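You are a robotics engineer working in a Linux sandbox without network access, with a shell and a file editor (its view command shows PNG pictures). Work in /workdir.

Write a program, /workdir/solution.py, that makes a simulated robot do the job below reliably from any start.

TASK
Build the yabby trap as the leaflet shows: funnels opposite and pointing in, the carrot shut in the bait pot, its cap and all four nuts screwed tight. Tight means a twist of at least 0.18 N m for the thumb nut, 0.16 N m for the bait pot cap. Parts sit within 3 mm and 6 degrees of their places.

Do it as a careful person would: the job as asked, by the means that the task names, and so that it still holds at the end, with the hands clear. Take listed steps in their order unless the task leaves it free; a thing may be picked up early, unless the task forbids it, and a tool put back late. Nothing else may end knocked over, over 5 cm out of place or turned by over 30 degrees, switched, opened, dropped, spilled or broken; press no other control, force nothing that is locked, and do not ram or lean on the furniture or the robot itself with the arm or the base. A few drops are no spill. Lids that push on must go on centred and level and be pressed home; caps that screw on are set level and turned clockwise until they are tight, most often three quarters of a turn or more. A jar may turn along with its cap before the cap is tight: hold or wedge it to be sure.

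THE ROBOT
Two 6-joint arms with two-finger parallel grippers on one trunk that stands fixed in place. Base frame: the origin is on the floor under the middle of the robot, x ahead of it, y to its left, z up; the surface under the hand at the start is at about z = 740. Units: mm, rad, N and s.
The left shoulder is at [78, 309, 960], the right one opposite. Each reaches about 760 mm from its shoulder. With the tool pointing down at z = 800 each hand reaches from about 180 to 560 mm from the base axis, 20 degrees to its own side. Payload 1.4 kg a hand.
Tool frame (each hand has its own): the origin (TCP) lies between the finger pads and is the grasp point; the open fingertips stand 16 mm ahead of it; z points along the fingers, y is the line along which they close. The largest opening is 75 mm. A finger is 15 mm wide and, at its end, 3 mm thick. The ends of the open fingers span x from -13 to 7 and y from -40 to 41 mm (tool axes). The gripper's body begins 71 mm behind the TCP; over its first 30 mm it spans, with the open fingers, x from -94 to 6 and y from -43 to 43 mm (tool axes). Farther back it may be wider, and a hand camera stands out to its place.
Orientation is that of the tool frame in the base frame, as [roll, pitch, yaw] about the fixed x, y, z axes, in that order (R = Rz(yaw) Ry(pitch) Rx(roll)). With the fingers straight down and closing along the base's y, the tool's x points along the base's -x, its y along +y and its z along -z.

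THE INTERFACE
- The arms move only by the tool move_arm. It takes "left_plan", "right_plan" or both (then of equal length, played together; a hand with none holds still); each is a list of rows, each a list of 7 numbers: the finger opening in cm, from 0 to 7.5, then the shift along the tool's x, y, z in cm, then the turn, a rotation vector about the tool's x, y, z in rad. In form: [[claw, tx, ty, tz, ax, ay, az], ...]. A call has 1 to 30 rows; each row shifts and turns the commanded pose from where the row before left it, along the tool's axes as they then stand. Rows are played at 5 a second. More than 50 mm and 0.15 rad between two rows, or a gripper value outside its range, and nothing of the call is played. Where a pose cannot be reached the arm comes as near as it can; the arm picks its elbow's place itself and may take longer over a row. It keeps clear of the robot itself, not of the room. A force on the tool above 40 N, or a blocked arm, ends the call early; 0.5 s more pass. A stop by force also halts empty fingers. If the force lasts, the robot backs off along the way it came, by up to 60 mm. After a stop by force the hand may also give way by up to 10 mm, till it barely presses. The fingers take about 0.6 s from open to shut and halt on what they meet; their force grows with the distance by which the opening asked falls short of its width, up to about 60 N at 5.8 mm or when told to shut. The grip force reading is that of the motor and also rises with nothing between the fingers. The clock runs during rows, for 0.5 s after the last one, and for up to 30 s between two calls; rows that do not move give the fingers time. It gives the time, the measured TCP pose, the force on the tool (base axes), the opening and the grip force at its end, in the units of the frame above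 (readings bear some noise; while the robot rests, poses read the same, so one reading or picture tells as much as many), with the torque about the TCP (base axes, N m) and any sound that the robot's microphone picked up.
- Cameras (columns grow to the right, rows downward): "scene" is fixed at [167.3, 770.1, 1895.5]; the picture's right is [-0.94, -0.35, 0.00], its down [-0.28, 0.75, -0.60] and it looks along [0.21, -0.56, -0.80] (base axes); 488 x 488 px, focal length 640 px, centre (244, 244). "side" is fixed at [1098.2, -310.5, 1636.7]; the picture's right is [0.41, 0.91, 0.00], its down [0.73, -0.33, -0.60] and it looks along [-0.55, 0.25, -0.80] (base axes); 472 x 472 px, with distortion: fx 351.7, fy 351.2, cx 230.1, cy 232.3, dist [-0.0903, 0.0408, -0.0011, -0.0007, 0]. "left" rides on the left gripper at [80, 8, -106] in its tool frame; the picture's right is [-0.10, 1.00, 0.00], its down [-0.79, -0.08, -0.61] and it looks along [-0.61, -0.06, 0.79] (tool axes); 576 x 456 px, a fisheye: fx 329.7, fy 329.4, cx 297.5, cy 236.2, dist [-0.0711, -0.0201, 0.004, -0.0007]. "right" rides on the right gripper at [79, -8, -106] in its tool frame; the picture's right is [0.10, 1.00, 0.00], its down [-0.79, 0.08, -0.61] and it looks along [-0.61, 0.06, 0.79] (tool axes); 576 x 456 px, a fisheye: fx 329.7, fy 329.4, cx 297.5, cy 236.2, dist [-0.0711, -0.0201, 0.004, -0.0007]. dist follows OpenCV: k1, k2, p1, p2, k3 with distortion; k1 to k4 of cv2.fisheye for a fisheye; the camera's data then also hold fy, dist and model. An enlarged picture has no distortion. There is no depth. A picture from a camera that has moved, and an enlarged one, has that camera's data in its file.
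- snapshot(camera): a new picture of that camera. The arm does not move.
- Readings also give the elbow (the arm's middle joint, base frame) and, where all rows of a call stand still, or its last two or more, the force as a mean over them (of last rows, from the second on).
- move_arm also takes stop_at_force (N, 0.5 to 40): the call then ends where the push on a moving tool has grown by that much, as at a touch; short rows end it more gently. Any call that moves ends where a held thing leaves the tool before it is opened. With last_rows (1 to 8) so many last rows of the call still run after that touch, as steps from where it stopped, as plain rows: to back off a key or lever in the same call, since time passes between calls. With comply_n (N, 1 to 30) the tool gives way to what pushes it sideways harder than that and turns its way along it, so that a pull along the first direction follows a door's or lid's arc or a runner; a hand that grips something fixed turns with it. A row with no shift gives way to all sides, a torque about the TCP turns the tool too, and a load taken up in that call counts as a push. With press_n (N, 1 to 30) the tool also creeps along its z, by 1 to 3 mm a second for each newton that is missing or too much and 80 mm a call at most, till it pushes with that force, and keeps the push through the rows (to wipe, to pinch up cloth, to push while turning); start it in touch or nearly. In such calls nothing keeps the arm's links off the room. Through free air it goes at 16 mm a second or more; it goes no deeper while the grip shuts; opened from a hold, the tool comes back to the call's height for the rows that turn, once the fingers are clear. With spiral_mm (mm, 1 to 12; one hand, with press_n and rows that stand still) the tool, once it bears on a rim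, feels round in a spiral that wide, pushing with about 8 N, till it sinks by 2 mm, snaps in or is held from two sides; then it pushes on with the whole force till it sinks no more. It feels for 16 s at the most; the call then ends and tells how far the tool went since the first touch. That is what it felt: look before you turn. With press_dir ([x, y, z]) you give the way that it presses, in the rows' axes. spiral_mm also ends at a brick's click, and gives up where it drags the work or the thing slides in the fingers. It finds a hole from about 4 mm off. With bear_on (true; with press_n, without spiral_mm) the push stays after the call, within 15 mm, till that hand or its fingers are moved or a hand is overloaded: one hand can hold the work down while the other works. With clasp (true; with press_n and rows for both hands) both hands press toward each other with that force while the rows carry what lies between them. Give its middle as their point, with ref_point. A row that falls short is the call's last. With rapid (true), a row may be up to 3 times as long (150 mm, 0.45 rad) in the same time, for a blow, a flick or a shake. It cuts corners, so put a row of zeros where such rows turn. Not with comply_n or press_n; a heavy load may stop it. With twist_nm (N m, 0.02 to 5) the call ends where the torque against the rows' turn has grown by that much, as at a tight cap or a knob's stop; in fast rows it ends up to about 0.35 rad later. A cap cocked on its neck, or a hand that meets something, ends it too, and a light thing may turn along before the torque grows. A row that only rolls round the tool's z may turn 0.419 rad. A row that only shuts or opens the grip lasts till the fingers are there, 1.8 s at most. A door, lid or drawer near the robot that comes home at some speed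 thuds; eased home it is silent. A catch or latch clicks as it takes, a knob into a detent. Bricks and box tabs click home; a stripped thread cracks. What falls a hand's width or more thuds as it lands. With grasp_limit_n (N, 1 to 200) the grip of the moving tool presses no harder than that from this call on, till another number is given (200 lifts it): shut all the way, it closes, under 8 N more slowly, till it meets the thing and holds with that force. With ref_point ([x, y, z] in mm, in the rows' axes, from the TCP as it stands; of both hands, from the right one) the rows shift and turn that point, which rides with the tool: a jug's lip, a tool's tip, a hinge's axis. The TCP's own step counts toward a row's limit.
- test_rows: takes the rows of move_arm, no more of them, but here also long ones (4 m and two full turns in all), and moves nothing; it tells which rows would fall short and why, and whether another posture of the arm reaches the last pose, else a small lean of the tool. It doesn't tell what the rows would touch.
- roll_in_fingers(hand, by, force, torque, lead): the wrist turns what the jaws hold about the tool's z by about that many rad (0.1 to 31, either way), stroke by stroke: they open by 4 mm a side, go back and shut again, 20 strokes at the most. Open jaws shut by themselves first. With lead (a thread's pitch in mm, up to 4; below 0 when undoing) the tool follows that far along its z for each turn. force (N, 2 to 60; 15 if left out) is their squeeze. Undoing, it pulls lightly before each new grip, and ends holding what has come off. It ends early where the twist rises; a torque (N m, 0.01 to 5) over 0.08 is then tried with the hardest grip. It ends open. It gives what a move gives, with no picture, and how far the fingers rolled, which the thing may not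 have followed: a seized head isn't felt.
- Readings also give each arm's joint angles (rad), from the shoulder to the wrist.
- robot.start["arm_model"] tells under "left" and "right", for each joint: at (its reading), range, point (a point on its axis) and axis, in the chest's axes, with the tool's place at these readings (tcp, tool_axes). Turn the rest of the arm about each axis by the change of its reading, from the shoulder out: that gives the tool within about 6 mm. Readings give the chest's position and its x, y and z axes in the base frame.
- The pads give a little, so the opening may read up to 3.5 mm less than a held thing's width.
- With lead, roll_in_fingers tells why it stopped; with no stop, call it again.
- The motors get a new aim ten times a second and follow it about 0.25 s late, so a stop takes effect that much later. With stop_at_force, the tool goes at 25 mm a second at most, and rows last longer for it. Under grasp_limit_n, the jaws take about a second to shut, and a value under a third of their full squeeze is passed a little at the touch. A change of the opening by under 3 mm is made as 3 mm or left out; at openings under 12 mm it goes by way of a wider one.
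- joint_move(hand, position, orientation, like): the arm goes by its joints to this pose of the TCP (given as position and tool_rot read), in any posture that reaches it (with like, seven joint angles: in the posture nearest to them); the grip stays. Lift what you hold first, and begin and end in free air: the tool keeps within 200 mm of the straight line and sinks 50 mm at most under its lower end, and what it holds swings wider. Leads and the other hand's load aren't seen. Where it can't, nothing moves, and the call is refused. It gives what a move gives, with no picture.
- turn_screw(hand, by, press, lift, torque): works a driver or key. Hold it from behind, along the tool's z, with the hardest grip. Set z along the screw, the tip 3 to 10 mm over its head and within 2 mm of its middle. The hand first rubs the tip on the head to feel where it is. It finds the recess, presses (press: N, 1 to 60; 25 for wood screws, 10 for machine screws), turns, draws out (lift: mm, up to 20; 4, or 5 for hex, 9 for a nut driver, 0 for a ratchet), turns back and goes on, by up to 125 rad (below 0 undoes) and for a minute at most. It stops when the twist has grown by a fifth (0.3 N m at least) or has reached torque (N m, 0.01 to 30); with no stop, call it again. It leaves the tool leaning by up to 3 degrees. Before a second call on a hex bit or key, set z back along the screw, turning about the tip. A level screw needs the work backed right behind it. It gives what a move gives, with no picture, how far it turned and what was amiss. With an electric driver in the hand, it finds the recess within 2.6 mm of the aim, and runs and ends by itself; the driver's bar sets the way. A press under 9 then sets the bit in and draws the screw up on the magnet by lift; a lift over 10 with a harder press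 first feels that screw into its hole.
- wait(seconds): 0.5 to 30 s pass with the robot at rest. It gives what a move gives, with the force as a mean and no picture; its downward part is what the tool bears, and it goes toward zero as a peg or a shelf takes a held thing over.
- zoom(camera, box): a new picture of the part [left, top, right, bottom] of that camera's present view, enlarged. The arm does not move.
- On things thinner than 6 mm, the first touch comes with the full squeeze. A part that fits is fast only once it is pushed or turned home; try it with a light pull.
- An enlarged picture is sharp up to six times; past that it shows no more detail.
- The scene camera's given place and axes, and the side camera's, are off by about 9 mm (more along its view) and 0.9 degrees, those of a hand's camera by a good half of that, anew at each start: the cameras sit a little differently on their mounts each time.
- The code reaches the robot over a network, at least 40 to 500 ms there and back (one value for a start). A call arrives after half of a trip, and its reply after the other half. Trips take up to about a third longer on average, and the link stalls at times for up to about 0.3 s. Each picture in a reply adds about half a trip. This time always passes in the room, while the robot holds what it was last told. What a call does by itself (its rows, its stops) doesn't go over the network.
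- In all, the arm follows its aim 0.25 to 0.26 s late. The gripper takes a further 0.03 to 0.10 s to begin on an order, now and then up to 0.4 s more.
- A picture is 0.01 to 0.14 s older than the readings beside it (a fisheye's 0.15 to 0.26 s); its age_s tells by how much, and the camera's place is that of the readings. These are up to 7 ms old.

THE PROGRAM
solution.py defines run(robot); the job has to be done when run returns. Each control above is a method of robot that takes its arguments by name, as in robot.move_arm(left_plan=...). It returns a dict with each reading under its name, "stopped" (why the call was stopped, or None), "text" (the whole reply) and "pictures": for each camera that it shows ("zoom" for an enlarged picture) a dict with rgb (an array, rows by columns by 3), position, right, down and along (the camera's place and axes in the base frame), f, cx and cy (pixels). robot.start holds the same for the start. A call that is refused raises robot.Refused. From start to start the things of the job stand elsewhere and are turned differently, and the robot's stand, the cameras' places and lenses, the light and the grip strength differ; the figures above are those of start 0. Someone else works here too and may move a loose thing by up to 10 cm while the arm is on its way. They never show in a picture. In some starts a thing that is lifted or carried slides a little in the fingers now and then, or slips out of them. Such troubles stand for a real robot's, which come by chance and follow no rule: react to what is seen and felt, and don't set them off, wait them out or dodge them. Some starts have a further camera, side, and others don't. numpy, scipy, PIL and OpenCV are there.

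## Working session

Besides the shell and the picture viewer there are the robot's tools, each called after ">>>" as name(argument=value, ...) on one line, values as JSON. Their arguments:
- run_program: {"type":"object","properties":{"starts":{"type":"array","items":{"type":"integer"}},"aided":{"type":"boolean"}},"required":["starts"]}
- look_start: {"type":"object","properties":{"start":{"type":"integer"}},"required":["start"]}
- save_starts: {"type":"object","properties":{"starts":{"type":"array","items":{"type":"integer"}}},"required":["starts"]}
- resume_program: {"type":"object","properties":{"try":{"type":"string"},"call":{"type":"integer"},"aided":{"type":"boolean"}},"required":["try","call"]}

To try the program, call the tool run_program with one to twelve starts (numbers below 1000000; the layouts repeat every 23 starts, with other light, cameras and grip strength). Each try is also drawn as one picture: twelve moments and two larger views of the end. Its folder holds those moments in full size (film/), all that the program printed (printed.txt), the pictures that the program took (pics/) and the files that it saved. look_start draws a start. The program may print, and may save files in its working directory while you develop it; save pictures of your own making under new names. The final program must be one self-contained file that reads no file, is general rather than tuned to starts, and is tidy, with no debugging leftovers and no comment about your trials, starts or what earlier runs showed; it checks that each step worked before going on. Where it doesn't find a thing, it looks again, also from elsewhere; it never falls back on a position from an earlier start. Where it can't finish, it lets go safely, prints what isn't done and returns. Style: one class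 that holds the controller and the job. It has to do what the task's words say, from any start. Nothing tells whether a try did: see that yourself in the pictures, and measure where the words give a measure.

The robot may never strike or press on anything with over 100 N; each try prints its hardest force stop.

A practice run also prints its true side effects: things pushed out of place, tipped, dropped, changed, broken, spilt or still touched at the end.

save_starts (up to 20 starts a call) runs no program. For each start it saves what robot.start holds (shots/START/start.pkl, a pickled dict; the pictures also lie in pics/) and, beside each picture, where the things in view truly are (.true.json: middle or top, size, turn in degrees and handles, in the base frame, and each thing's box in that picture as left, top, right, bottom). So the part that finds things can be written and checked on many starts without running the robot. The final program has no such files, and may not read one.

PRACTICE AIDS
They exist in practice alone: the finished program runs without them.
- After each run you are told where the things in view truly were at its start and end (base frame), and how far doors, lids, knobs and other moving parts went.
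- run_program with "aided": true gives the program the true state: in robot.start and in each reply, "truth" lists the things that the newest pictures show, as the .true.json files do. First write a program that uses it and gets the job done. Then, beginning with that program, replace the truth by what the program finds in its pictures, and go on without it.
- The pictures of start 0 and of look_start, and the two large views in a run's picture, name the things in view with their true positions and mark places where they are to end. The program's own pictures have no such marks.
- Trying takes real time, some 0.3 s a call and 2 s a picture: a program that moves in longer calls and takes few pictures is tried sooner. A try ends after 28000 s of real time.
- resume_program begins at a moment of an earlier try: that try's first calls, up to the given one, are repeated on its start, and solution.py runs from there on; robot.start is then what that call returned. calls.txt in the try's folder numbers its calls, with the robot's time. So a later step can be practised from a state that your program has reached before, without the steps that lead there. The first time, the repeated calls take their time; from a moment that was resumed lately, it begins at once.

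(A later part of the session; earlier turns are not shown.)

```bash
cd /workdir; cat src/c_core.py
```

```text
# ------------------------------------------------------------------ the job

class Setback(Exception):
    """A step did not work."""


class Body:
    """A part, a camera or a piece of the robot: its pose from its parent and its states in the filter."""

    def __init__(self, kind, parent, local, index):
        self.kind, self.parent, self.local, self.index = kind, parent, local, index
        self.shape = SHAPES.get(kind)
        self.known = self.done = False
        self.seat = self.home = None


class TrapBuilder:
    """The controller of the two arms, what it believes about the room, and the job."""

    def __init__(self, robot):
        self.robot = robot
        self.reply = robot.start
        self.random = np.random.default_rng(1)
        self.covariance = np.zeros((0, 0))
        self.bodies, self.arms, self.cameras = [], {}, {}
        self.lenses = pictures = robot.start["pictures"]
        trunk = self.add("frame", None, shift(60, 0, 960), [0.02, 0.025, 1e-4, 2, 2, 2])
        for hand, side in SIDE.items():
            joints = self.read_joints(hand)
            arm = SimpleNamespace(joints=joints, aim=joints.copy(), in_step=False, claw=75.0, gap=75.0, load=None,
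                                  hold=None, way=np.zeros(6), sag=np.zeros(6), errors=JOINT_ERRORS.copy(),
                                  index=self.extend(JOINT_SPREADS.ravel()),
                                  mount=inverse(links(hand, joints)[6]) @ camera_pose(pictures[hand]))
            arm.root = self.add("frame", trunk, shift(0, 300 * side), [0.006, 0.006, 1e-4, 2.5, 2.5, 2])
            arm.tool = self.add("fingers", hand, np.eye(4), [0.002] * 3 + [1.0, 1.0, 1.5])
            self.arms[hand] = arm
            self.cameras[hand] = self.add("camera", arm.tool, arm.mount, [0.007] * 3 + [3.2, 3.2, 5.6])
        for name in set(pictures) - set(SIDE):
            self.cameras[name] = self.add("camera", None, camera_pose(pictures[name]), [0.012] * 3 + [7, 7, 14])
        self.parts = [self.add(kind, None, np.eye(4), np.ones(6)) for kind, count in KIT.items() for _ in range(count)]
        self.base, self.rack = self.parts[:2]
        self.views, self.table_depth, self.at_site = [], None, False

    # -------------------------------------------------------------- what is believed

    def extend(self, sigmas):
        """Adds states to the filter and gives their indices."""
        size = len(self.covariance)
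        self.covariance = np.pad(self.covariance, (0, len(sigmas)))
        self.covariance[size:, size:] = np.diag(np.square(sigmas))
        return slice(size, size + len(sigmas))

    def add(self, kind, parent, local, sigmas):
        """A new body; its parent is another body, a hand's name or, for the room, None."""
        self.bodies.append(Body(kind, parent, local, self.extend(sigmas)))
        return self.bodies[-1]

    def rebase(self, body, parent, local, sigmas, about=np.eye(4)):
        """Believes a body anew; the sigmas hold in the axes given as a pose in the body."""
        body.parent, body.local = parent, local
        self.covariance[body.index, :] = self.covariance[:, body.index] = 0
        self.loosen(body, sigmas, about)

    def loosen(self, body, sigmas, about=np.eye(4)):
        root = adjoint(about) * sigmas
        self.covariance[body.index, body.index] += root @ root.T

    def error_terms(self, hand, joints, way):
        """What each row of JOINT_ERRORS is multiplied by (last two axes)."""
        torque = own_weight(hand, links(hand, joints))
        return np.stack(np.broadcast_arrays(1.0, 1.0, torque, way, np.tanh(torque / 0.05)), -2)

    def joint_errors(self, hand, joints, way):
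        """True minus read joint angles."""
        return (self.error_terms(hand, joints, way) * self.arms[hand].errors).sum(-2)

    def true_joints(self, hand):
        arm = self.arms[hand]
        return arm.joints + self.joint_errors(hand, arm.joints, arm.way)

    def stand(self, hand):
        """Takes poses from an arm's own reckoning into the room."""
        return self.pose(self.arms[hand].root) @ shift(-60, -300 * SIDE[hand], -960)

    def pose(self, body):
        if body is None:
            return np.eye(4)
        if isinstance(body, str):
            return self.stand(body) @ links(body, self.true_joints(body))[6]
        return self.pose(body.parent) @ body.local

    def tool(self, hand):
        return self.pose(self.arms[hand].tool)

    def rates(self, body):
        """The twist of a body (room's axes) for a change of each state."""
        if body is None:
            return np.zeros((6, len(self.covariance)))
        if isinstance(body, str):
            arm = self.arms[body]
            rates = self.rates(arm.root)
            twists = adjoint(self.stand(body)) @ joint_twists(body, links(body, self.true_joints(body)))
            rates[:, arm.index] = np.hstack([twists * term for term in self.error_terms(body, arm.joints, arm.way)])
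            return rates
        rates = self.rates(body.parent)
        rates[:, body.index] += adjoint(self.pose(body))
        return rates

    def relation(self, observer, body):
        """A body's pose from an observer, and its twist (own axes) for a change of each state."""
        pose = self.pose(body)
        return inverse(self.pose(observer)) @ pose, adjoint(inverse(pose)) @ (self.rates(body) - self.rates(observer))

    def correct(self, change):
        for arm in self.arms.values():
            arm.errors = arm.errors + change[arm.index].reshape(-1, 6)
        for body in self.bodies:
            body.local = body.local @ motion(change[body.index])

    def learn(self, observer, body, seen, information):
        """An iterated Kalman update by a measured pose of a body from an observer."""
        floor = np.diag([0.0015 ** 2] * 3 + [0.12 ** 2] * 3)
        information = np.linalg.solve(np.eye(6) + information @ floor, information)
        total = np.zeros(len(self.covariance))
        for _ in range(3):
            pose, rates = self.relation(observer, body)
            shared = self.covariance @ rates.T
            gain = shared @ np.linalg.solve(np.eye(6) + information @ rates @ shared, information)
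            change = gain @ (twist(inverse(pose) @ seen) + rates @ total) - total
            self.correct(change)
            total += change
        self.covariance -= gain @ shared.T
        self.covariance = (self.covariance + self.covariance.T) / 2

    def solids(self, leave_out=()):
        """The solids of the robot's shelf and of all parts whose places are known."""
        solids = list(SHELF)
        for part in self.parts:
            if part.known and part not in leave_out:
                pose = self.pose(part)
                solids += [(pose @ solid, half) for solid, half in part.shape.solids]
        return solids

    def balls(self, hand, joints, tool_balls):
        return carry_balls(self.stand(hand), arm_balls(hand, joints, tool_balls))

    # -------------------------------------------------------------- seeing

    def picture(self, camera, box=None):
        if box is None:
            picture = self.robot.snapshot(camera=camera)["pictures"][camera]
        else:
            picture = self.robot.zoom(camera=camera, box=[float(edge) for edge in box])["pictures"]["zoom"]
        if camera in SIDE:
            self.note_joints(camera, solve(camera, camera_pose(picture) @ inverse(self.arms[camera].mount))[0])
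        return dict(picture, camera=camera)

    def close_up(self, camera, points, border=10.0):
        """A picture that is enlarged to points in the room, with a border in mm."""
        lens = self.lenses[camera]
        points = carry(inverse(self.pose(self.cameras[camera])), points)
        size = np.array(lens["rgb"].shape[1::-1])
        pixels = project(lens, points).clip(0, size)
        scale = lens["f"] / length(points).min()
        side = max(np.ptp(pixels, axis=0).max() + 2 * border * scale, size[0] * scale / 5, size[0] / 6)
        if side > 0.8 * size.min():
            return self.picture(camera)
        corner = ((pixels.min(0) + pixels.max(0) - side) / 2).clip(0, size - side)
        return self.picture(camera, np.r_[corner, corner + side])

    def scenery(self, camera, body, eye):
        """What may hide a body from a camera at a pose, in that camera's axes."""
        to_camera = inverse(eye)
        if body.kind == "fingers":
            return SimpleNamespace(solids=[], balls=np.zeros((0, 4)))
        balls = []
        for hand, arm in self.arms.items():
            in_tool = hand_balls(hand, arm.gap)
            if hand == camera:
                balls.append(carry_balls(inverse(self.cameras[hand].local), in_tool[:-len(CAMERA)]) + [0, 0, 0, 0.5])
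            else:
                in_room = self.balls(hand, self.true_joints(hand), carry_balls(arm.tool.local, in_tool))
                balls.append(carry_balls(to_camera, in_room) + [0, 0, 0, 2])
        return SimpleNamespace(solids=[(to_camera @ pose, half) for pose, half in self.solids([body])],
                               balls=np.vstack(balls))

    def insight(self, hand, tool, body):
        """How much a picture that a hand takes at a pose would tell about a body."""
        eye = tool @ self.cameras[hand].local
        pose = inverse(eye) @ self.pose(body)
        edges = edge_points(self.lenses[hand], body.shape, pose, self.scenery(hand, body, eye), 12.0)
        _, normals, rates, _ = edge_pixels(self.lenses[hand], pose, edges)
        across = np.einsum("ni,nij->nj", normals, rates) * [0.01, 0.01, 0.01, 1, 1, 1]
        return np.linalg.slogdet(np.eye(6) + across.T @ across)[1]

    def match(self, picture, body):
        """Fits a body to a picture, near where it is believed to be."""
        camera = self.cameras[picture["camera"]]
        expected, rates = self.relation(camera, body)
        spread = rates @ self.covariance @ rates.T + np.diag([1e-4 ** 2] * 3 + [0.02 ** 2] * 3)
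        return fit_edges(picture, body.shape, expected, spread, self.scenery(picture["camera"], body, self.pose(camera)))

    def measure(self, picture, body, least=0.45):
        """Fits a body to a picture and, where it matches, learns from that."""
        fit = self.match(picture, body)
        if fit is None or fit.match < least or fit.surprise > 6:
            return False
        self.learn(self.cameras[picture["camera"]], body, fit.seen, fit.information)
        return True

    def track(self, picture, body, sigmas, about=np.eye(4)):
        """Measures a body that may have shifted by some sigmas or, failing that, by several times as much."""
        for factor, least in ((1, 0.5), (4, 0.5), (12, 0.55)):
            before = self.covariance.copy()
            self.loosen(body, np.multiply(sigmas, factor), about)
            if self.measure(picture, body, least):
                return True
            self.covariance = before
        return False

    def outline(self, body):
        return carry(self.pose(body), body.shape.edges[:, :2].reshape(-1, 3))

    # -------------------------------------------------------------- moving

    def read_joints(self, hand):
        roll, pitch, yaw = self.reply[hand + "_tool_rot"]
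        read = shift(*self.reply[hand + "_position"]) @ spin(2, yaw) @ spin(1, pitch) @ spin(0, roll)
        return solve(hand, read)[0]

    def note_joints(self, hand, joints):
        """Takes a new reading; the farther the joints have turned, the less is known of their play."""
        arm = self.arms[hand]
        travel = np.maximum(np.abs(joints - arm.joints) - 0.001, 0)
        arm.way = np.clip(arm.way + np.sign(joints - arm.joints) * travel / 0.002, -1, 1)
        kept = np.exp(-travel.sum() / 2 - np.minimum(travel, 0.01) * 20)
        play = np.arange(arm.index.start + 6, arm.index.start + 12)
        arm.errors[1] *= kept
        self.covariance[play, :] *= kept[:, None]
        self.covariance[:, play] *= kept
        self.covariance[play, play] += (1 - kept ** 2) * PLAY ** 2
        arm.joints = joints

    def call(self, control, **arguments):
        self.reply = getattr(self.robot, control)(**arguments)
        for hand, arm in self.arms.items():
            self.note_joints(hand, self.read_joints(hand))
            arm.gap = self.reply[hand + "_finger_gap"]
        return self.reply["stopped"]

    def check_load(self, hand, stopped):
        arm = self.arms[hand]
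        if arm.load is not None and (arm.gap < 0.4 * arm.hold.width or "left the tool" in (stopped or "")):
            part, arm.load = arm.load, None
            raise self.lose(part, "slipped out of the fingers")

    def lose(self, part, how):
        """Forgets where a part is, save as a hint for the search; gives the setback to raise."""
        self.rebase(part, None, on_table(*self.pose(part)[:2, 3]), np.ones(6))
        part.known, part.seat = False, None
        return Setback(f"the {part.kind} {how}")

    def play(self, hand, aims, **options):
        """Commands a series of joint angles, one a row; gives the reason if it was stopped."""
        arm = self.arms[hand]
        aims = np.clip(aims, LOWEST - [0, 0, 0.1, 0, 0, 0], HIGHEST)
        fine = [arm.aim]
        for aim in aims:
            step = twist(inverse(links(hand, fine[-1])[6]) @ links(hand, aim)[6])
            count = int(max(length(step[:3]) / 0.13, length(step[3:]) / 44) / (3 if options.get("rapid") else 1)) + 1
            fine += list(np.linspace(fine[-1], aim, count + 1)[1:])
        poses = links(hand, fine)[6]
        steps = [twist(step) for step in inverse(poses[:-1]) @ poses[1:]]
        rows = [[float(value) for value in (arm.claw / 10, *step[3:] / 10, *step[:3])] for step in steps]
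        for first in range(0, len(rows), 30):
            stopped = self.call("move_arm", **{hand + "_plan": rows[first:first + 30]}, **options)
            arm.aim = fine[min(first + 30, len(rows))]
            if stopped:
                arm.aim, arm.in_step = arm.joints.copy(), False
            self.check_load(hand, stopped)
            if stopped:
                return stopped
        return None

    def get_in_step(self, hand):
        """In free air, gives the arm its aim as a whole pose, so that both sides agree on it again."""
        arm = self.arms[hand]
        if not arm.in_step:
            aim = links(hand, arm.aim)[6]
            angles = [math.atan2(aim[2, 1], aim[2, 2]), -math.asin(aim[2, 0]), heading(aim)]
            try:
                arm.in_step = not self.call("joint_move", hand=hand, position=aim[:3, 3].tolist(), orientation=angles)
            except self.robot.Refused:
                arm.in_step = False

    def giving(self, hand, joints, force, point):
        """How far the joints give way when a point of the tool presses with a force."""
        frames = links(hand, joints)
        rates = point_rates(joint_twists(hand, frames), carry(frames[6], [point])[..., 0, :])
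        return (np.asarray(force, float)[..., None] * rates).sum(-2) / STIFFNESS

    def holding(self, hand, joints):
        """How far the aim has to lie ahead of joints that stand still with their load."""
        arm = self.arms[hand]
        if arm.load is None:
            return arm.sag
        centre = carry(arm.load.local, [arm.load.shape.balls[:, :3].mean(0)])[0]
        return arm.sag + self.giving(hand, joints, (0, 0, arm.load.shape.weight), centre)

    def follow(self, hand, path, rest=1, free=True, push=0.0, **options):
        """Follows true joint angles, commanding ahead by the joints' friction, the load and a push."""
        arm, path = self.arms[hand], np.array(path)
        ways, way, turned = [], np.zeros(6), self.true_joints(hand)
        for joints in path:
            moving = np.abs(joints - turned) > 0.002
            way, turned = np.where(moving, np.sign(joints - turned), way), np.where(moving, joints, turned)
            ways.append(way)
        ways = np.array(ways)
        path = path - self.joint_errors(hand, path, np.where(ways == 0, arm.way, ways))
        aims = path + ways * FRICTION_LAG + self.holding(hand, path) + push
        last_turn = np.array([np.r_[0, np.flatnonzero(column != column[-1])][-1] for column in ways.T])
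        far = np.abs(path[-1] - np.vstack([arm.joints, path[1:]])[last_turn, range(6)]) > 0.02
        stopped = self.play(hand, np.vstack([aims] + [aims[-1]] * rest), **options)
        if not stopped:
            arm.way = np.where(far, way, arm.way)
            if free:
                arm.sag = arm.sag + 0.3 * far * np.clip(path[-1] - arm.joints, -0.03, 0.03)
        return stopped

    def reach(self, hand, tool):
        """True joint angles for tool pose(s), and their distance from the limits."""
        return solve(hand, inverse(self.stand(hand)) @ tool @ inverse(self.arms[hand].tool.local))

    def slide(self, hand, goal, step=12.0, **options):
        """Moves the tool on a straight line."""
        start = self.tool(hand)
        way = twist(inverse(start) @ goal)
        steps = int(max(length(way[3:]) / step, length(way[:3]) * 200 / step)) + 1
        return self.follow(hand, self.reach(hand, between(start, goal, steps))[0], **options)

    def grip(self, hand, claw, rows=2, **options):
        self.arms[hand].claw = claw
        return self.play(hand, [self.arms[hand].aim] * rows, **options)

    def room_check(self, hand, leave_out=(), gap=None, loaded=True, alone=False):
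        """A function that gives the room round the arm and its load for joint angles."""
        arm, other = self.arms[hand], OTHER[hand]
        gap = arm.gap if gap is None else gap
        load = np.zeros((0, 4))
        if arm.load is not None and loaded:
            load = carry_balls(arm.load.local, arm.load.shape.balls)
        fine = carry_balls(arm.tool.local, np.vstack([hand_balls(hand, gap), load]))
        rough = np.vstack([rough_hand_balls(hand, gap), load[::4]])
        solids = self.solids([*leave_out, arm.load]) + [LAYER] * any(not part.known for part in self.parts)
        neighbour = self.balls(other, self.true_joints(other), rough_hand_balls(other, self.arms[other].gap))

        def room(joints):
            own = self.balls(hand, joints, fine)
            least = np.minimum(room_between(solids, own), (own[..., 2] - own[..., 3]).min(-1) - TABLE)
            return least if alone else np.minimum(least, room_to_balls(neighbour, self.balls(hand, joints, rough)))
        return room

    def route(self, hand, goal):
        """Corners of a free way in joint space (a lazily checked road map), or None."""
        room, ends = self.room_check(hand), np.array([self.true_joints(hand), goal])
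        at_ends = room(ends)

        def free(start, end, wanted):
            points = np.linspace(start, end, int(length((end - start) * LEVERS) / 16) + 3)
            needed = (at_ends - 1 + 0.12 * length((points[:, None] - ends) * LEVERS)).min(1)
            return (room(points) >= np.minimum(needed, wanted)).all()

        for wanted in (28, 20, 12):
            if free(*ends, wanted):
                return ends
            nodes = ends[0] + (ends[1] - ends[0]) * self.random.uniform(-0.1, 1.1, (80, 1))
            scatter = self.random.normal([0, -0.25, 0, 0, 0, 0], [0.2, 0.25, 0.3, 0.35, 0.25, 0.3], (80, 6))
            nodes = (nodes + scatter * self.random.uniform(0.3, 1.2, (80, 1))).clip(LOWEST + 0.1, HIGHEST - 0.05)
            nodes = np.vstack([ends, nodes[room(nodes) > wanted]])
            cost, checked = length((nodes[:, None] - nodes) * LEVERS) + 40, set()
            for _ in range(70):
                before, way = dijkstra(cost, indices=1, return_predecessors=True)[1], [0]
                while way[-1] > 1 or len(way) == 1:
                    way.append(before[way[-1]])
                if way[-1] < 0:
                    break
                for edge in set(zip(way, way[1:])) - checked:
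                    if not free(*nodes[list(edge)], wanted):
                        cost[edge] = cost[edge[::-1]] = 0
                        break
                    checked.add(edge)
                else:
                    return nodes[way]
        return None

    def travel(self, hand, goal):
        """Moves the tool to a pose by a free way; tells whether there is one."""
        self.get_in_step(hand)
        joints, margin = self.reach(hand, goal)
        corners = self.route(hand, joints) if margin > 0 else None
        if corners is None:
            return False
        path = []
        for start, end in zip(corners, corners[1:]):
            tools = links(hand, np.linspace(start, end, 8))[6]
            way = np.sum([length(twist(step).reshape(2, 3)) for step in inverse(tools[:-1]) @ tools[1:]], 0)
            parts = np.linspace(0, 1, int(max(way[0] / 0.1, way[1] / 30)) + 4)[1:]
            path += list(start + (end - start) * (parts - 0.11 * np.sin(2 * PI * parts))[:, None])
        if self.follow(hand, path):
            raise Setback(f"the {hand} arm was stopped on its way")
        return True

    def viewpoints(self, hand, target, distances):
        """Free tool poses, drawn at random, from which a hand's camera has a point in the clear part of its picture."""
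        lows, highs = np.transpose([distances, (0.1, 1.35), (-2.6, 2.6), (-0.7, 0.7), (-0.4, 0.4), (0.15, 0.5)])
        distance, slope, bearing, roll, aside, ahead = self.random.uniform(lows, highs, (12000, 6)).T
        eyes = shift(*target) @ spin(2, bearing) @ spin(1, slope) @ shift(-distance) @ spin(0, roll) @ spin(2, aside)
        tools = eyes @ spin(1, ahead - PI / 2) @ DOWN @ shift(*-self.arms[hand].mount[:3, 3])
        joints, margin = self.reach(hand, tools)
        good = np.flatnonzero((margin > 0.1) & (np.abs(joints[:, 4] - PI / 2) < 0.8) & (out_from(hand, tools) < 480))[:400]
        good = good[self.room_check(hand, gap=75)(joints[good]) > 20]
        return tools[good], joints[good]
```

```bash
cd /workdir; cat src/d_find.py; cat src/e_handle.py
```

```text
    # -------------------------------------------------------------- finding the parts

    def missing(self, kind=None):
        return [part for part in self.parts if not part.known and kind in (None, part.kind)]

    def suppose(self, camera, part, x, y, yaw):
        """Believes a part to stand on the table, on the line of sight on which a camera has its mark."""
        sign = MARKS[part.kind]
        self.rebase(part, None, on_table(x, y, yaw), sign.sigmas)
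        pose = self.relation(self.cameras[camera], part)[0]
        sight = inverse(pose)[:3, 3] - [0, 0, sign.height]
        across = np.linalg.svd(sight[None])[2][1:] @ adjoint(shift(z=-sign.height))[3:]
        self.learn(self.cameras[camera], part, pose, across.T @ across / sign.doubt ** 2)

    def is_new(self, picture, part, place):
        """Whether a part at a place would be in plain view, and not be one of those known."""
        camera, mark_point = picture["camera"], carry(place, [(0, 0, MARKS[part.kind].height)])
        eye = self.pose(self.cameras[camera])
        points = carry(inverse(eye), np.vstack([mark_point, carry(place, part.shape.edges[:, 0])]))
        scenery = self.scenery(camera, part, eye)
        shown = in_picture(picture, points) & ~hidden(points, scenery.solids, scenery.balls)
        return (shown[0] and shown.mean() > 0.6 and room_between(self.solids(), np.c_[mark_point, 0]) > 11
                and all(length(self.pose(other)[:2, 3] - place[:2, 3]) > 30 for other in self.parts
                        if other.known and other.kind == part.kind))

    def confirm(self, camera, part, x, y, yaw):
        """Tests a guess in an enlarged picture; a part that fits is known from then on."""
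        hint, trials = part.local, []
        self.suppose(camera, part, x, y, yaw)
        picture = self.close_up(camera, self.outline(part), 3 * MARKS[part.kind].doubt + 8)
        for turn in MARKS[part.kind].yaws:
            self.suppose(camera, part, x, y, yaw + turn)
            fit = self.match(picture, part)
            if fit is not None:
                trials.append((fit.match - 0.006 * fit.surprise ** 2, turn, fit))
        merit, turn, fit = max(trials, default=(0, 0, None), key=lambda trial: trial[:2])
        if merit < MARKS[part.kind].least:
            part.local = hint
            return False
        self.suppose(camera, part, x, y, yaw + turn)
        self.learn(self.cameras[camera], part, fit.seen, fit.information)
        part.known = True
        return True

    def fill_rack(self):
        """Believes the walls to stand in the rack, the mesh walls first and the funnels facing away from them."""
        for wall, slot in zip([part for part in self.parts if "wall" in part.kind], RACK_SLOTS):
            self.rebase(wall, self.rack, slot, [0.015, 0.002, 0.006, 2, 1, 0.7])
            wall.known, wall.home = True, slot

    def look(self, camera):
        """Takes a picture, gets the camera's bearings from the base, and tries what may be a missing part."""
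        picture = self.picture(camera)
        if self.base.known:
            self.measure(picture, self.base, 0.55)
        for kind in MARKS:
            eye, rates = self.relation(None, self.cameras[camera])
            sure = np.trace(rates[:3] @ self.covariance @ rates[:3].T) < 0.016 ** 2
            if not self.missing(kind) or not (sure or kind == "base"):
                continue
            failures = 0
            for guess in guesses(picture, eye, kind):
                if self.missing(kind) and failures < 4 and self.is_new(picture, self.missing(kind)[0], on_table(*guess)):
                    failures += not self.confirm(camera, self.missing(kind)[0], *guess)
            if kind == "rack" and self.rack.known:
                self.fill_rack()
        if sure and self.table_depth is None:
            self.views.append((dict(picture, features={}), eye))

    def look_out(self, hand, bearing, pitch):
        """Looks over the table from high up, at a bearing from the shoulder that counts outward."""
        side = SIDE[hand]
        pose = shift(60, 300 * side) @ spin(2, bearing * side) @ shift(130 + 280 * pitch, 0, 990 + 200 * pitch)
        if self.arms[hand].load is None:
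            self.arms[hand].claw = 75.0
            if self.travel(hand, pose @ spin(1, -pitch) @ DOWN):
                self.look(hand)

    def look_from_outside(self):
        for camera in sorted(set(self.cameras) - set(SIDE)):
            self.look(camera)

    def search(self, kind=None):
        """Looks, from one place after another, until no part (of a kind) is missing."""
        for round_ in range(16):
            if not self.missing(kind):
                return
            hint = self.missing(kind)[0].local
            hands = sorted((hand for hand in SIDE if self.arms[hand].load is None), key=lambda hand: out_from(hand, hint))
            if round_ % 4 == 3 or not hands:
                self.look_from_outside()
            elif round_ % 4 < 2 and hint[2, 3]:
                hand = hands[0] if round_ < 8 else hands[-1]
                tools = self.viewpoints(hand, hint[:3, 3], (270, 420))[0]
                self.arms[hand].claw = 75.0
                if any(self.travel(hand, tool) for tool in tools[:4]):
                    self.look(hand)
            else:
                for hand in hands:
                    self.look_out(hand, self.random.uniform(-0.8, 1.2), self.random.uniform(0.2, 0.6))
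        if self.missing(kind):
            raise Setback(f"the {self.missing(kind)[0].kind} is nowhere to be seen")

    def calibrate(self, hand):
        """Looks at the base from postures that differ widely, to learn the errors of an arm."""
        joints = self.viewpoints(hand, carry(self.pose(self.base), [(0, 0, 40)])[0], (250, 450))[1]
        visited = [self.true_joints(hand)]
        for _ in range(2 if len(joints) else 0):
            visited.append(joints[np.argmax(length(joints[:, None] - visited).min(1))])
            if self.travel(hand, self.stand(hand) @ links(hand, visited[-1])[6] @ self.arms[hand].tool.local):
                self.look(hand)

    def survey(self):
        """Finds the parts and the table's edge, and calibrates the arms and cameras on the way."""
        for hand, arm in self.arms.items():
            self.measure(dict(self.lenses[hand], camera=hand), arm.tool)
            self.look_out(hand, 0.0, 0.4)
            self.look_out(hand, 0.7, 0.4)
        self.look_from_outside()
        self.search("base")
        for hand in SIDE:
            self.look_out(hand, -0.7, 0.25)
            self.calibrate(hand)
            self.look_out(hand, 0.3, 0.3)
        self.search()
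        self.table_depth = table_depth(self.views, np.array([self.pose(part)[:3, 3] for part in self.parts]))
        self.views = []

    # -------------------------------------------------------------- handling parts

    def rest(self, hand):
        return self.travel(hand, shift(255, 390 * SIDE[hand], 1010) @ spin(1, -0.15) @ DOWN)

    def make_way(self, hand, tools):
        """Sends the other arm to rest if it stands near the hand's coming poses."""
        other = OTHER[hand]
        coming = self.balls(hand, self.reach(hand, np.array(tools))[0], rough_hand_balls(hand, 75))
        standing = self.balls(other, self.true_joints(other), rough_hand_balls(other, 75))
        if self.arms[other].load is None and room_to_balls(standing, coming).min() < 50:
            self.rest(other)

    def go(self, hand, goal, *then):
        """Travels to a pose, with the other arm out of the way."""
        self.make_way(hand, [goal, *then])
        if not (self.travel(hand, goal) or self.rest(OTHER[hand]) and self.travel(hand, goal)):
            raise Setback(f"the {hand} arm found no way")

    def ease(self, hand, tools):
        """How comfortable the worst of a series of tool poses (first axis) is; negative if out of reach."""
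        return np.minimum(self.reach(hand, tools)[1].min(0), 0.45)

    @staticmethod
    def stages(hold, tool):
        """The tool's poses for taking a part: near it, on it and lifted."""
        return np.array([tool @ shift(z=-BACK_OFF), tool, shift(z=hold.lift) @ tool])

    def choose_grasp(self, part, hold, goals, rise, hands=SIDE):
        """The best hand, grasp and goal for taking a part to one of some goals, or None."""
        taking = self.pose(part) @ hold.grasps
        placing = np.array(goals)[:, None] @ hold.grasps
        options = []
        for hand in hands:
            at_part = self.ease(hand, self.stages(hold, taking))
            at_goal = self.ease(hand, np.array([placing, shift(z=rise) @ placing]))
            cost = hold.costs + 0.05 / (at_part + 0.03) + 0.1 / (at_goal + 0.03)
            cost += 0.1 * np.abs(self.reach(hand, placing)[0][..., 5]) + 0.1 * np.abs(self.reach(hand, taking)[0][..., 5])
            good = (at_part > 0.03) & (at_goal > 0.06)
            options += [(cost[goal, grasp], hand, goal, grasp) for goal, grasp in np.argwhere(good)]
        rooms = {hand: self.room_check(hand, [part], hold.opening, alone=True) for hand in hands}
        known, best = {}, (np.inf, None)
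        for cost, hand, goal, grasp in sorted(options)[:400]:
            if cost > best[0]:
                break
            if (hand, grasp) not in known:
                tools = np.vstack([self.stages(hold, taking[grasp]), [taking[grasp] @ shift(z=-BACK_OFF / 2)]])
                known[hand, grasp] = rooms[hand](self.reach(hand, tools)[0]).min()
            if known[hand, grasp] > 1:
                tools = np.array([placing[goal, grasp], shift(z=rise) @ placing[goal, grasp]])
                room = min(known[hand, grasp], rooms[hand](self.reach(hand, tools)[0]).min())
                if room > 1 and cost + 2 / room < best[0]:
                    best = cost + 2 / room, SimpleNamespace(hand=hand, hold=hold, grasp=hold.grasps[grasp], goal=goal)
        return best[1]

    def settle(self, hand, goal, within=1.2, tries=2):
        """Slides to a pose until the pads stand there."""
        for _ in range(tries):
            self.slide(hand, goal)
            if length(carry(self.tool(hand), PAD) - carry(goal, PAD))[0] < within:
                break

    def see(self, hand, part):
        """Measures a part in a close picture of it."""
        return self.measure(self.close_up(hand, self.outline(part)), part)

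    def take(self, part, choice):
        """Closes a hand on a part, after a look from near it and another from between the fingers."""
        hand, hold, grasp = choice.hand, choice.hold, choice.grasp
        arm = self.arms[hand]
        arm.claw = hold.opening
        self.go(hand, *self.stages(hold, self.pose(part) @ grasp))
        for _ in range(3):
            if not self.see(hand, part):
                raise Setback(f"the {part.kind} is not where it was")
            off = twist(inverse(self.tool(hand)) @ self.pose(part) @ grasp)
            if length(off[3:] / [3, 2, 3]) < 1:
                break
            self.settle(hand, self.pose(part) @ grasp, 2)
        self.grip(hand, 0.0, grasp_limit_n=hold.squeeze)
        if abs(arm.gap - hold.width) > min(4, 0.6 * hold.width):
            raise Setback(f"the fingers missed the {part.kind}")
        off = twist(inverse(self.tool(hand)) @ self.pose(part) @ grasp) * [0, 1, 0, 1, 0, 1]
        local = motion(off) @ inverse(grasp)
        self.rebase(part, arm.tool, local, [0.012, 0.025, 0.012, 1.2, 0.5, 1.2], inverse(local) @ shift(*PAD[0]))
        arm.load, arm.hold = part, hold

    def pick(self, part, choice):
        self.take(part, choice)
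        self.slide(choice.hand, shift(z=choice.hold.lift) @ self.tool(choice.hand))

    def release(self, hand):
        """Stops pressing, opens the fingers and backs off."""
        arm = self.arms[hand]
        self.slide(hand, self.tool(hand), free=False, rest=0)
        arm.load = None
        self.grip(hand, arm.hold.opening, grasp_limit_n=200)
        self.slide(hand, self.tool(hand) @ shift(z=-BACK_OFF), step=18, rest=0)

    def leave_on_table(self, hand, doubt):
        """Lets go of a load that stands on the table, and measures it there."""
        part = self.arms[hand].load
        pose, turn = self.pose(part), 1e-4 if part.kind in ROUND else doubt / 100
        self.rebase(part, None, on_table(*pose[:2, 3], heading(pose)), [1e-4, 1e-4, turn, doubt, doubt, 0.05])
        self.release(hand)
        return self.see(hand, part)

    def drag(self, part, choice, goal, friction):
        """Draws a part over the table to a goal."""
        hand = choice.hand
        self.take(part, choice)
        for _ in range(3):
            way = (goal @ choice.grasp - self.tool(hand))[:3, 3] * [1, 1, 0]
            if length(way) < 6:
                break
            path = self.reach(hand, between(self.tool(hand), goal @ choice.grasp, int(length(way) / 8) + 4))[0]
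            pull = friction * ramp(np.arange(len(path)), -1, 2)[:, None] * way / length(way)
            self.follow(hand, path, free=False, push=self.giving(hand, path, pull, PAD[0]))
            self.show(hand, 'drag')
        self.leave_on_table(hand, 8)

    def hand_over(self, part, goals, rise):
        """Turns a wall round by passing it from hand to hand over the trap; gives the second hand's choice."""
        give, take = HOLDS["give wall"], HOLDS["take wall"]
        x, y, yaw = (grid.ravel() for grid in np.meshgrid(np.arange(200, 420, 30), np.arange(-150, 151, 30), ALL_ROUND))
        stations, options = shift(x, y, TABLE + ROD_TOP + 25) @ spin(2, yaw), []
        for giver, way in itertools.product(SIDE, (0, 1)):
            first, second = give.grasps[way], take.grasps[1 - way]
            at_station = np.minimum(self.ease(giver, self.stages(take, stations @ first)),
                                    self.ease(OTHER[giver], self.stages(take, stations @ second)))
            at_goal = self.ease(OTHER[giver], np.array([goals, shift(z=rise) @ goals]) @ second)
            station = np.argmax(at_station - 0.1 * np.abs(self.reach(giver, stations @ first)[0][:, 5])
                                - 0.1 * np.abs(self.reach(OTHER[giver], stations @ second)[0][:, 5]))
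            least = min(self.ease(giver, self.stages(give, self.pose(part) @ first)), at_station[station], at_goal.max())
            options.append((least, giver, way, station, at_goal.argmax()))
        least, giver, way, station, goal = max(options)
        print('hand over', options, stations[station][:3, 3], heading(stations[station]))
        if least < 0.03:
            raise Setback(f"the {part.kind} cannot be handed over")
        self.pick(part, SimpleNamespace(hand=giver, hold=give, grasp=give.grasps[way]))
        self.go(giver, self.holding_at(giver, stations[station]))
        choice = SimpleNamespace(hand=OTHER[giver], hold=take, grasp=take.grasps[1 - way], goal=goal)
        if self.view(choice.hand, [part], self.outline(part).mean(0), (200, 300)):
            self.see(choice.hand, part)
        self.take(part, choice)
        self.release(giver)
        return choice

    def holding_at(self, hand, pose):
        """The tool's pose that puts its load at a pose."""
        return pose @ inverse(self.arms[hand].load.local)

    def misses(self, part, goal):
        """How far the leading points of a part are from their places at a goal."""
        return carry(self.pose(part), part.shape.leading) - carry(goal, part.shape.leading)

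    def light_push(self, hand, point):
        """The force that lets a point of the tool sink clearly when nothing bears it."""
        turning = self.giving(hand, self.arms[hand].joints, (0, 0, 1), point)
        return np.clip(11 / (turning ** 2 @ STIFFNESS), 2, 5)

    def wiggle(self, hand, goal, radius, swing=0.0, harder=0.0):
        """Circles the load about a pose while pressing it straight down; gives its misses."""
        part, time = self.arms[hand].load, np.linspace(0, 1, 29)[1:] if radius else np.ones(1)
        size = np.minimum(1, np.minimum(4 * time, 3 * (1 - time)))
        across, along = size * np.cos(6 * PI * time), size * np.sin(6 * PI * time)
        sunk = min(self.misses(part, goal)[:, 2].mean(), 0)
        poses = shift(radius * across, radius * along, sunk) @ goal @ spin(2, swing * size * np.sin(10 * PI * time))
        path, point = self.reach(hand, self.holding_at(hand, poses))[0], part.local[:3, 3]
        forces = (self.light_push(hand, point) + harder) * np.c_[-along / 4, across / 4, -np.ones(len(time))]
        self.follow(hand, path, free=False, push=self.giving(hand, path, forces, point))
        return self.misses(part, goal)

    def view(self, hand, bodies, target, distances, keep_clear=()):
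        """Takes a hand's camera to where it learns most about bodies, clear of some poses of the other hand."""
        other = OTHER[hand]
        tools, joints = self.viewpoints(hand, target, distances)
        for tool in keep_clear:
            coming = self.balls(other, self.reach(other, tool)[0], rough_hand_balls(other, 40))
            good = room_to_balls(coming, self.balls(hand, joints, rough_hand_balls(hand, 75))) > 25
            tools, joints = tools[good], joints[good]
        few = self.random.permutation(len(tools))[:45]
        merit = [sum(self.insight(hand, tools[k], body) for body in bodies)
                 - length((joints[k] - self.true_joints(hand)) * LEVERS) / 400 for k in few]
        self.arms[hand].claw = 75.0
        return any(self.travel(hand, tools[k]) for k in few[np.argsort(merit)[::-1][:4]])

    def aim_at(self, hand, goal, cameras):
        """Measures the load and what is built round its goal."""
        part = self.arms[hand].load
        leading = carry(goal, part.shape.leading)
        around = leading[:, None] + np.array(list(itertools.product((-20, 20), repeat=3)))
        guides = [post for post in self.parts if post.kind == "post" and post.done and "wall" in part.kind
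                  and length(leading[:, :2] - self.pose(post)[:2, 3]).min() < 20]
        seen = False
        for camera in cameras:
            self.loosen(part, [0.01, 0.03, 0.01, 1.0, 0.1, 2.0], inverse(part.local) @ shift(*PAD[0]))
            pictures = [self.picture(camera)]
            pictures += [self.close_up(camera, points) for points in around]
            for picture in pictures:
                for body in (self.base, *guides):
                    self.measure(picture, body)
                seen = self.measure(picture, part) or seen
        return seen

    def lower(self, hand, goal):
        """Lets a load that has found its way sink to its goal, in short steps so that it cannot bind hard."""
        part = self.arms[hand].load
        for _ in range(10):
            above = self.misses(part, goal)[:, 2].mean()
            step = shift(z=max(above - 25, 0)) @ goal
            path = self.reach(hand, self.holding_at(hand, between(shift(z=above) @ goal, step, 3)))[0]
            self.follow(hand, path, free=False, push=self.giving(hand, path, (0, 0, -1.5), part.local[:3, 3]))
            print('  lower', self.misses(part, step).ravel())
            if above < 25:
                break
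            if self.misses(part, step)[:, 2].mean() > 5:
                print('  stuck', self.wiggle(hand, step, 1.5).ravel())

    def insert(self, hand, seat, contact):
        """Feels the load into its seat on the base; it first touches at the height of contact."""
        part, cameras = self.arms[hand].load, [hand]
        span = length(part.shape.leading).max()

        def at(height):
            return self.pose(self.base) @ shift(z=height - seat[2, 3]) @ seat

        self.go(hand, self.holding_at(hand, at(contact + 25)), self.holding_at(hand, at(seat[2, 3])))
        if span and self.view(OTHER[hand], (part, self.base), at(contact)[:3, 3], (200, 450),
                                         self.holding_at(hand, np.array([at(contact), at(seat[2, 3])]))):
            cameras.append(OTHER[hand])
        for _ in range(4):
            self.settle(hand, self.holding_at(hand, at(contact + 11)), 3)
            self.aim_at(hand, at(contact), cameras)
            self.slide(hand, self.holding_at(hand, at(contact - 2)), step=4, free=False)
            print('  landed', self.misses(part, at(contact)).ravel())
            for radius in (0, 2, 3.5, 5):
                miss = self.wiggle(hand, at(contact), radius, 0.7 * radius / span if span else 0)
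                print('  wiggle', radius, miss.ravel())
                if miss[:, 2].max() < -4.5:
                    break
            if len(cameras) > 1:
                self.aim_at(hand, at(contact), cameras[1:])
                miss = self.misses(part, at(contact))
                print('  seen', miss.ravel())
            if miss[:, 2].max() < -4.5 and length(miss[:, :2]).max() < 6:
                break
            self.slide(hand, shift(z=12 - miss[:, 2].min()) @ self.tool(hand), step=8, rest=0, free=False)
        else:
            raise Setback(f"the {part.kind} did not go in")
        self.grip(hand, 0.0, grasp_limit_n=14)
        self.lower(hand, at(seat[2, 3]))
        for radius in (0, 1.5, 3):
            miss = self.wiggle(hand, at(seat[2, 3]), radius, 0 if span else 0.02 * radius, 2.0)
            print('  seat', radius, miss.ravel())
            if miss[:, 2].max() < 2.5:
                break
        self.rebase(part, self.base, seat, [0.004, 0.004, 0.004 if span else 0.03, 0.5, 0.5, 3])
        self.release(hand)

    def turn(self, hand, axis, grasp, yaws, sink=0.0, **options):
        """Turns the tool about an upright axis from one yaw to another while it sinks."""
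        parts = np.linspace(0, 1, int(abs(yaws[1] - yaws[0]) / 0.12) + 2)[1:]
        poses = axis @ shift(z=-sink * parts) @ spin(2, yaws[0] + (yaws[1] - yaws[0]) * parts) @ grasp
        return self.follow(hand, self.reach(hand, poses)[0], free=False, **options)

    def sweep(self, hand, axis, grasp):
        """The first and last yaw of the longest clockwise turn that a hand can make about an upright axis."""
        yaws = np.arange(PI, -3 * PI, -0.05)
        good = np.r_[False, self.reach(hand, axis @ spin(2, yaws) @ grasp)[1] > 0.12, False]
        first, last = np.flatnonzero(np.diff(good)).reshape(-1, 2).T
        best = np.argmax(last - first)
        return yaws[first[best]], yaws[last[best] - 1]

    def stands_twist(self, hand):
        """Twists the gripped part clockwise by the wrist's spring; tells whether it stays put under that."""
        arm = self.arms[hand]
        self.grip(hand, 0.0, grasp_limit_n=200)
        for _ in range(5):
            aim, before = arm.aim.copy(), arm.joints[5]
            aim[5] = before - SIDE[hand] * (TIGHT / STIFFNESS[5] + FRICTION_LAG[5])
            self.play(hand, [aim] * 2)
            self.show(hand, 'twist %.3f' % (arm.joints[5] - before))
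            if abs(arm.joints[5] - before) < 0.008:
                return True
        return False

    def screw(self, hand, part, pitch, grip_height):
        """Turns a part that sits on its thread, stroke by stroke, until it is tight."""
        arm, grasp = self.arms[hand], grasps([(0, grip_height, 0)], [0], [0], 0)[0][0]
        first, last = self.sweep(hand, self.pose(part), grasp)
        for _ in range(20):
            self.grip(hand, 0.0, grasp_limit_n=25)
            if abs(arm.gap - arm.hold.width) > 4:
                raise Setback(f"the fingers missed the {part.kind}")
            held = inverse(self.pose(part)) @ self.tool(hand)
            yaw = first + wrap(heading(held @ DOWN) - first)
            off = carry(inverse(grasp) @ spin(2, -yaw) @ held, PAD)[0] - PAD[0]
            wrist = arm.joints[5]
            stopped = self.turn(hand, self.pose(part), grasp @ shift(off[0], 0, off[2]), (yaw, last),
                                pitch * (yaw - last) / 2 / PI + 1.5, twist_nm=0.2)
            self.show(hand, 'stroke %s z %.1f' % (off, part.local[2, 3])); self.truth(part)
            if stopped and self.stands_twist(hand):
                return
            part.local = part.local @ shift(z=-pitch * abs(arm.joints[5] - wrist) / 2 / PI)
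            self.loosen(part, [0, 0, 0, 0, 0, 0.3 * pitch])
            yaw = last + wrap(heading(inverse(self.pose(part)) @ self.tool(hand) @ DOWN) - last - 2) + 2
            self.grip(hand, arm.hold.opening)
            self.turn(hand, self.pose(part) @ shift(z=3), grasp, (yaw, first))
            self.get_in_step(hand)
            picture = self.picture(hand)
            for body in (self.base, *[other for other in self.parts if other.kind == "rim" and other.done]):
                self.measure(picture, body)
            if not self.measure(picture, part):
                raise Setback(f"the {part.kind} is not on its thread")
            self.settle(hand, self.pose(part) @ spin(2, first) @ grasp, 2.5)
        raise Setback(f"the {part.kind} does not get tight")
```

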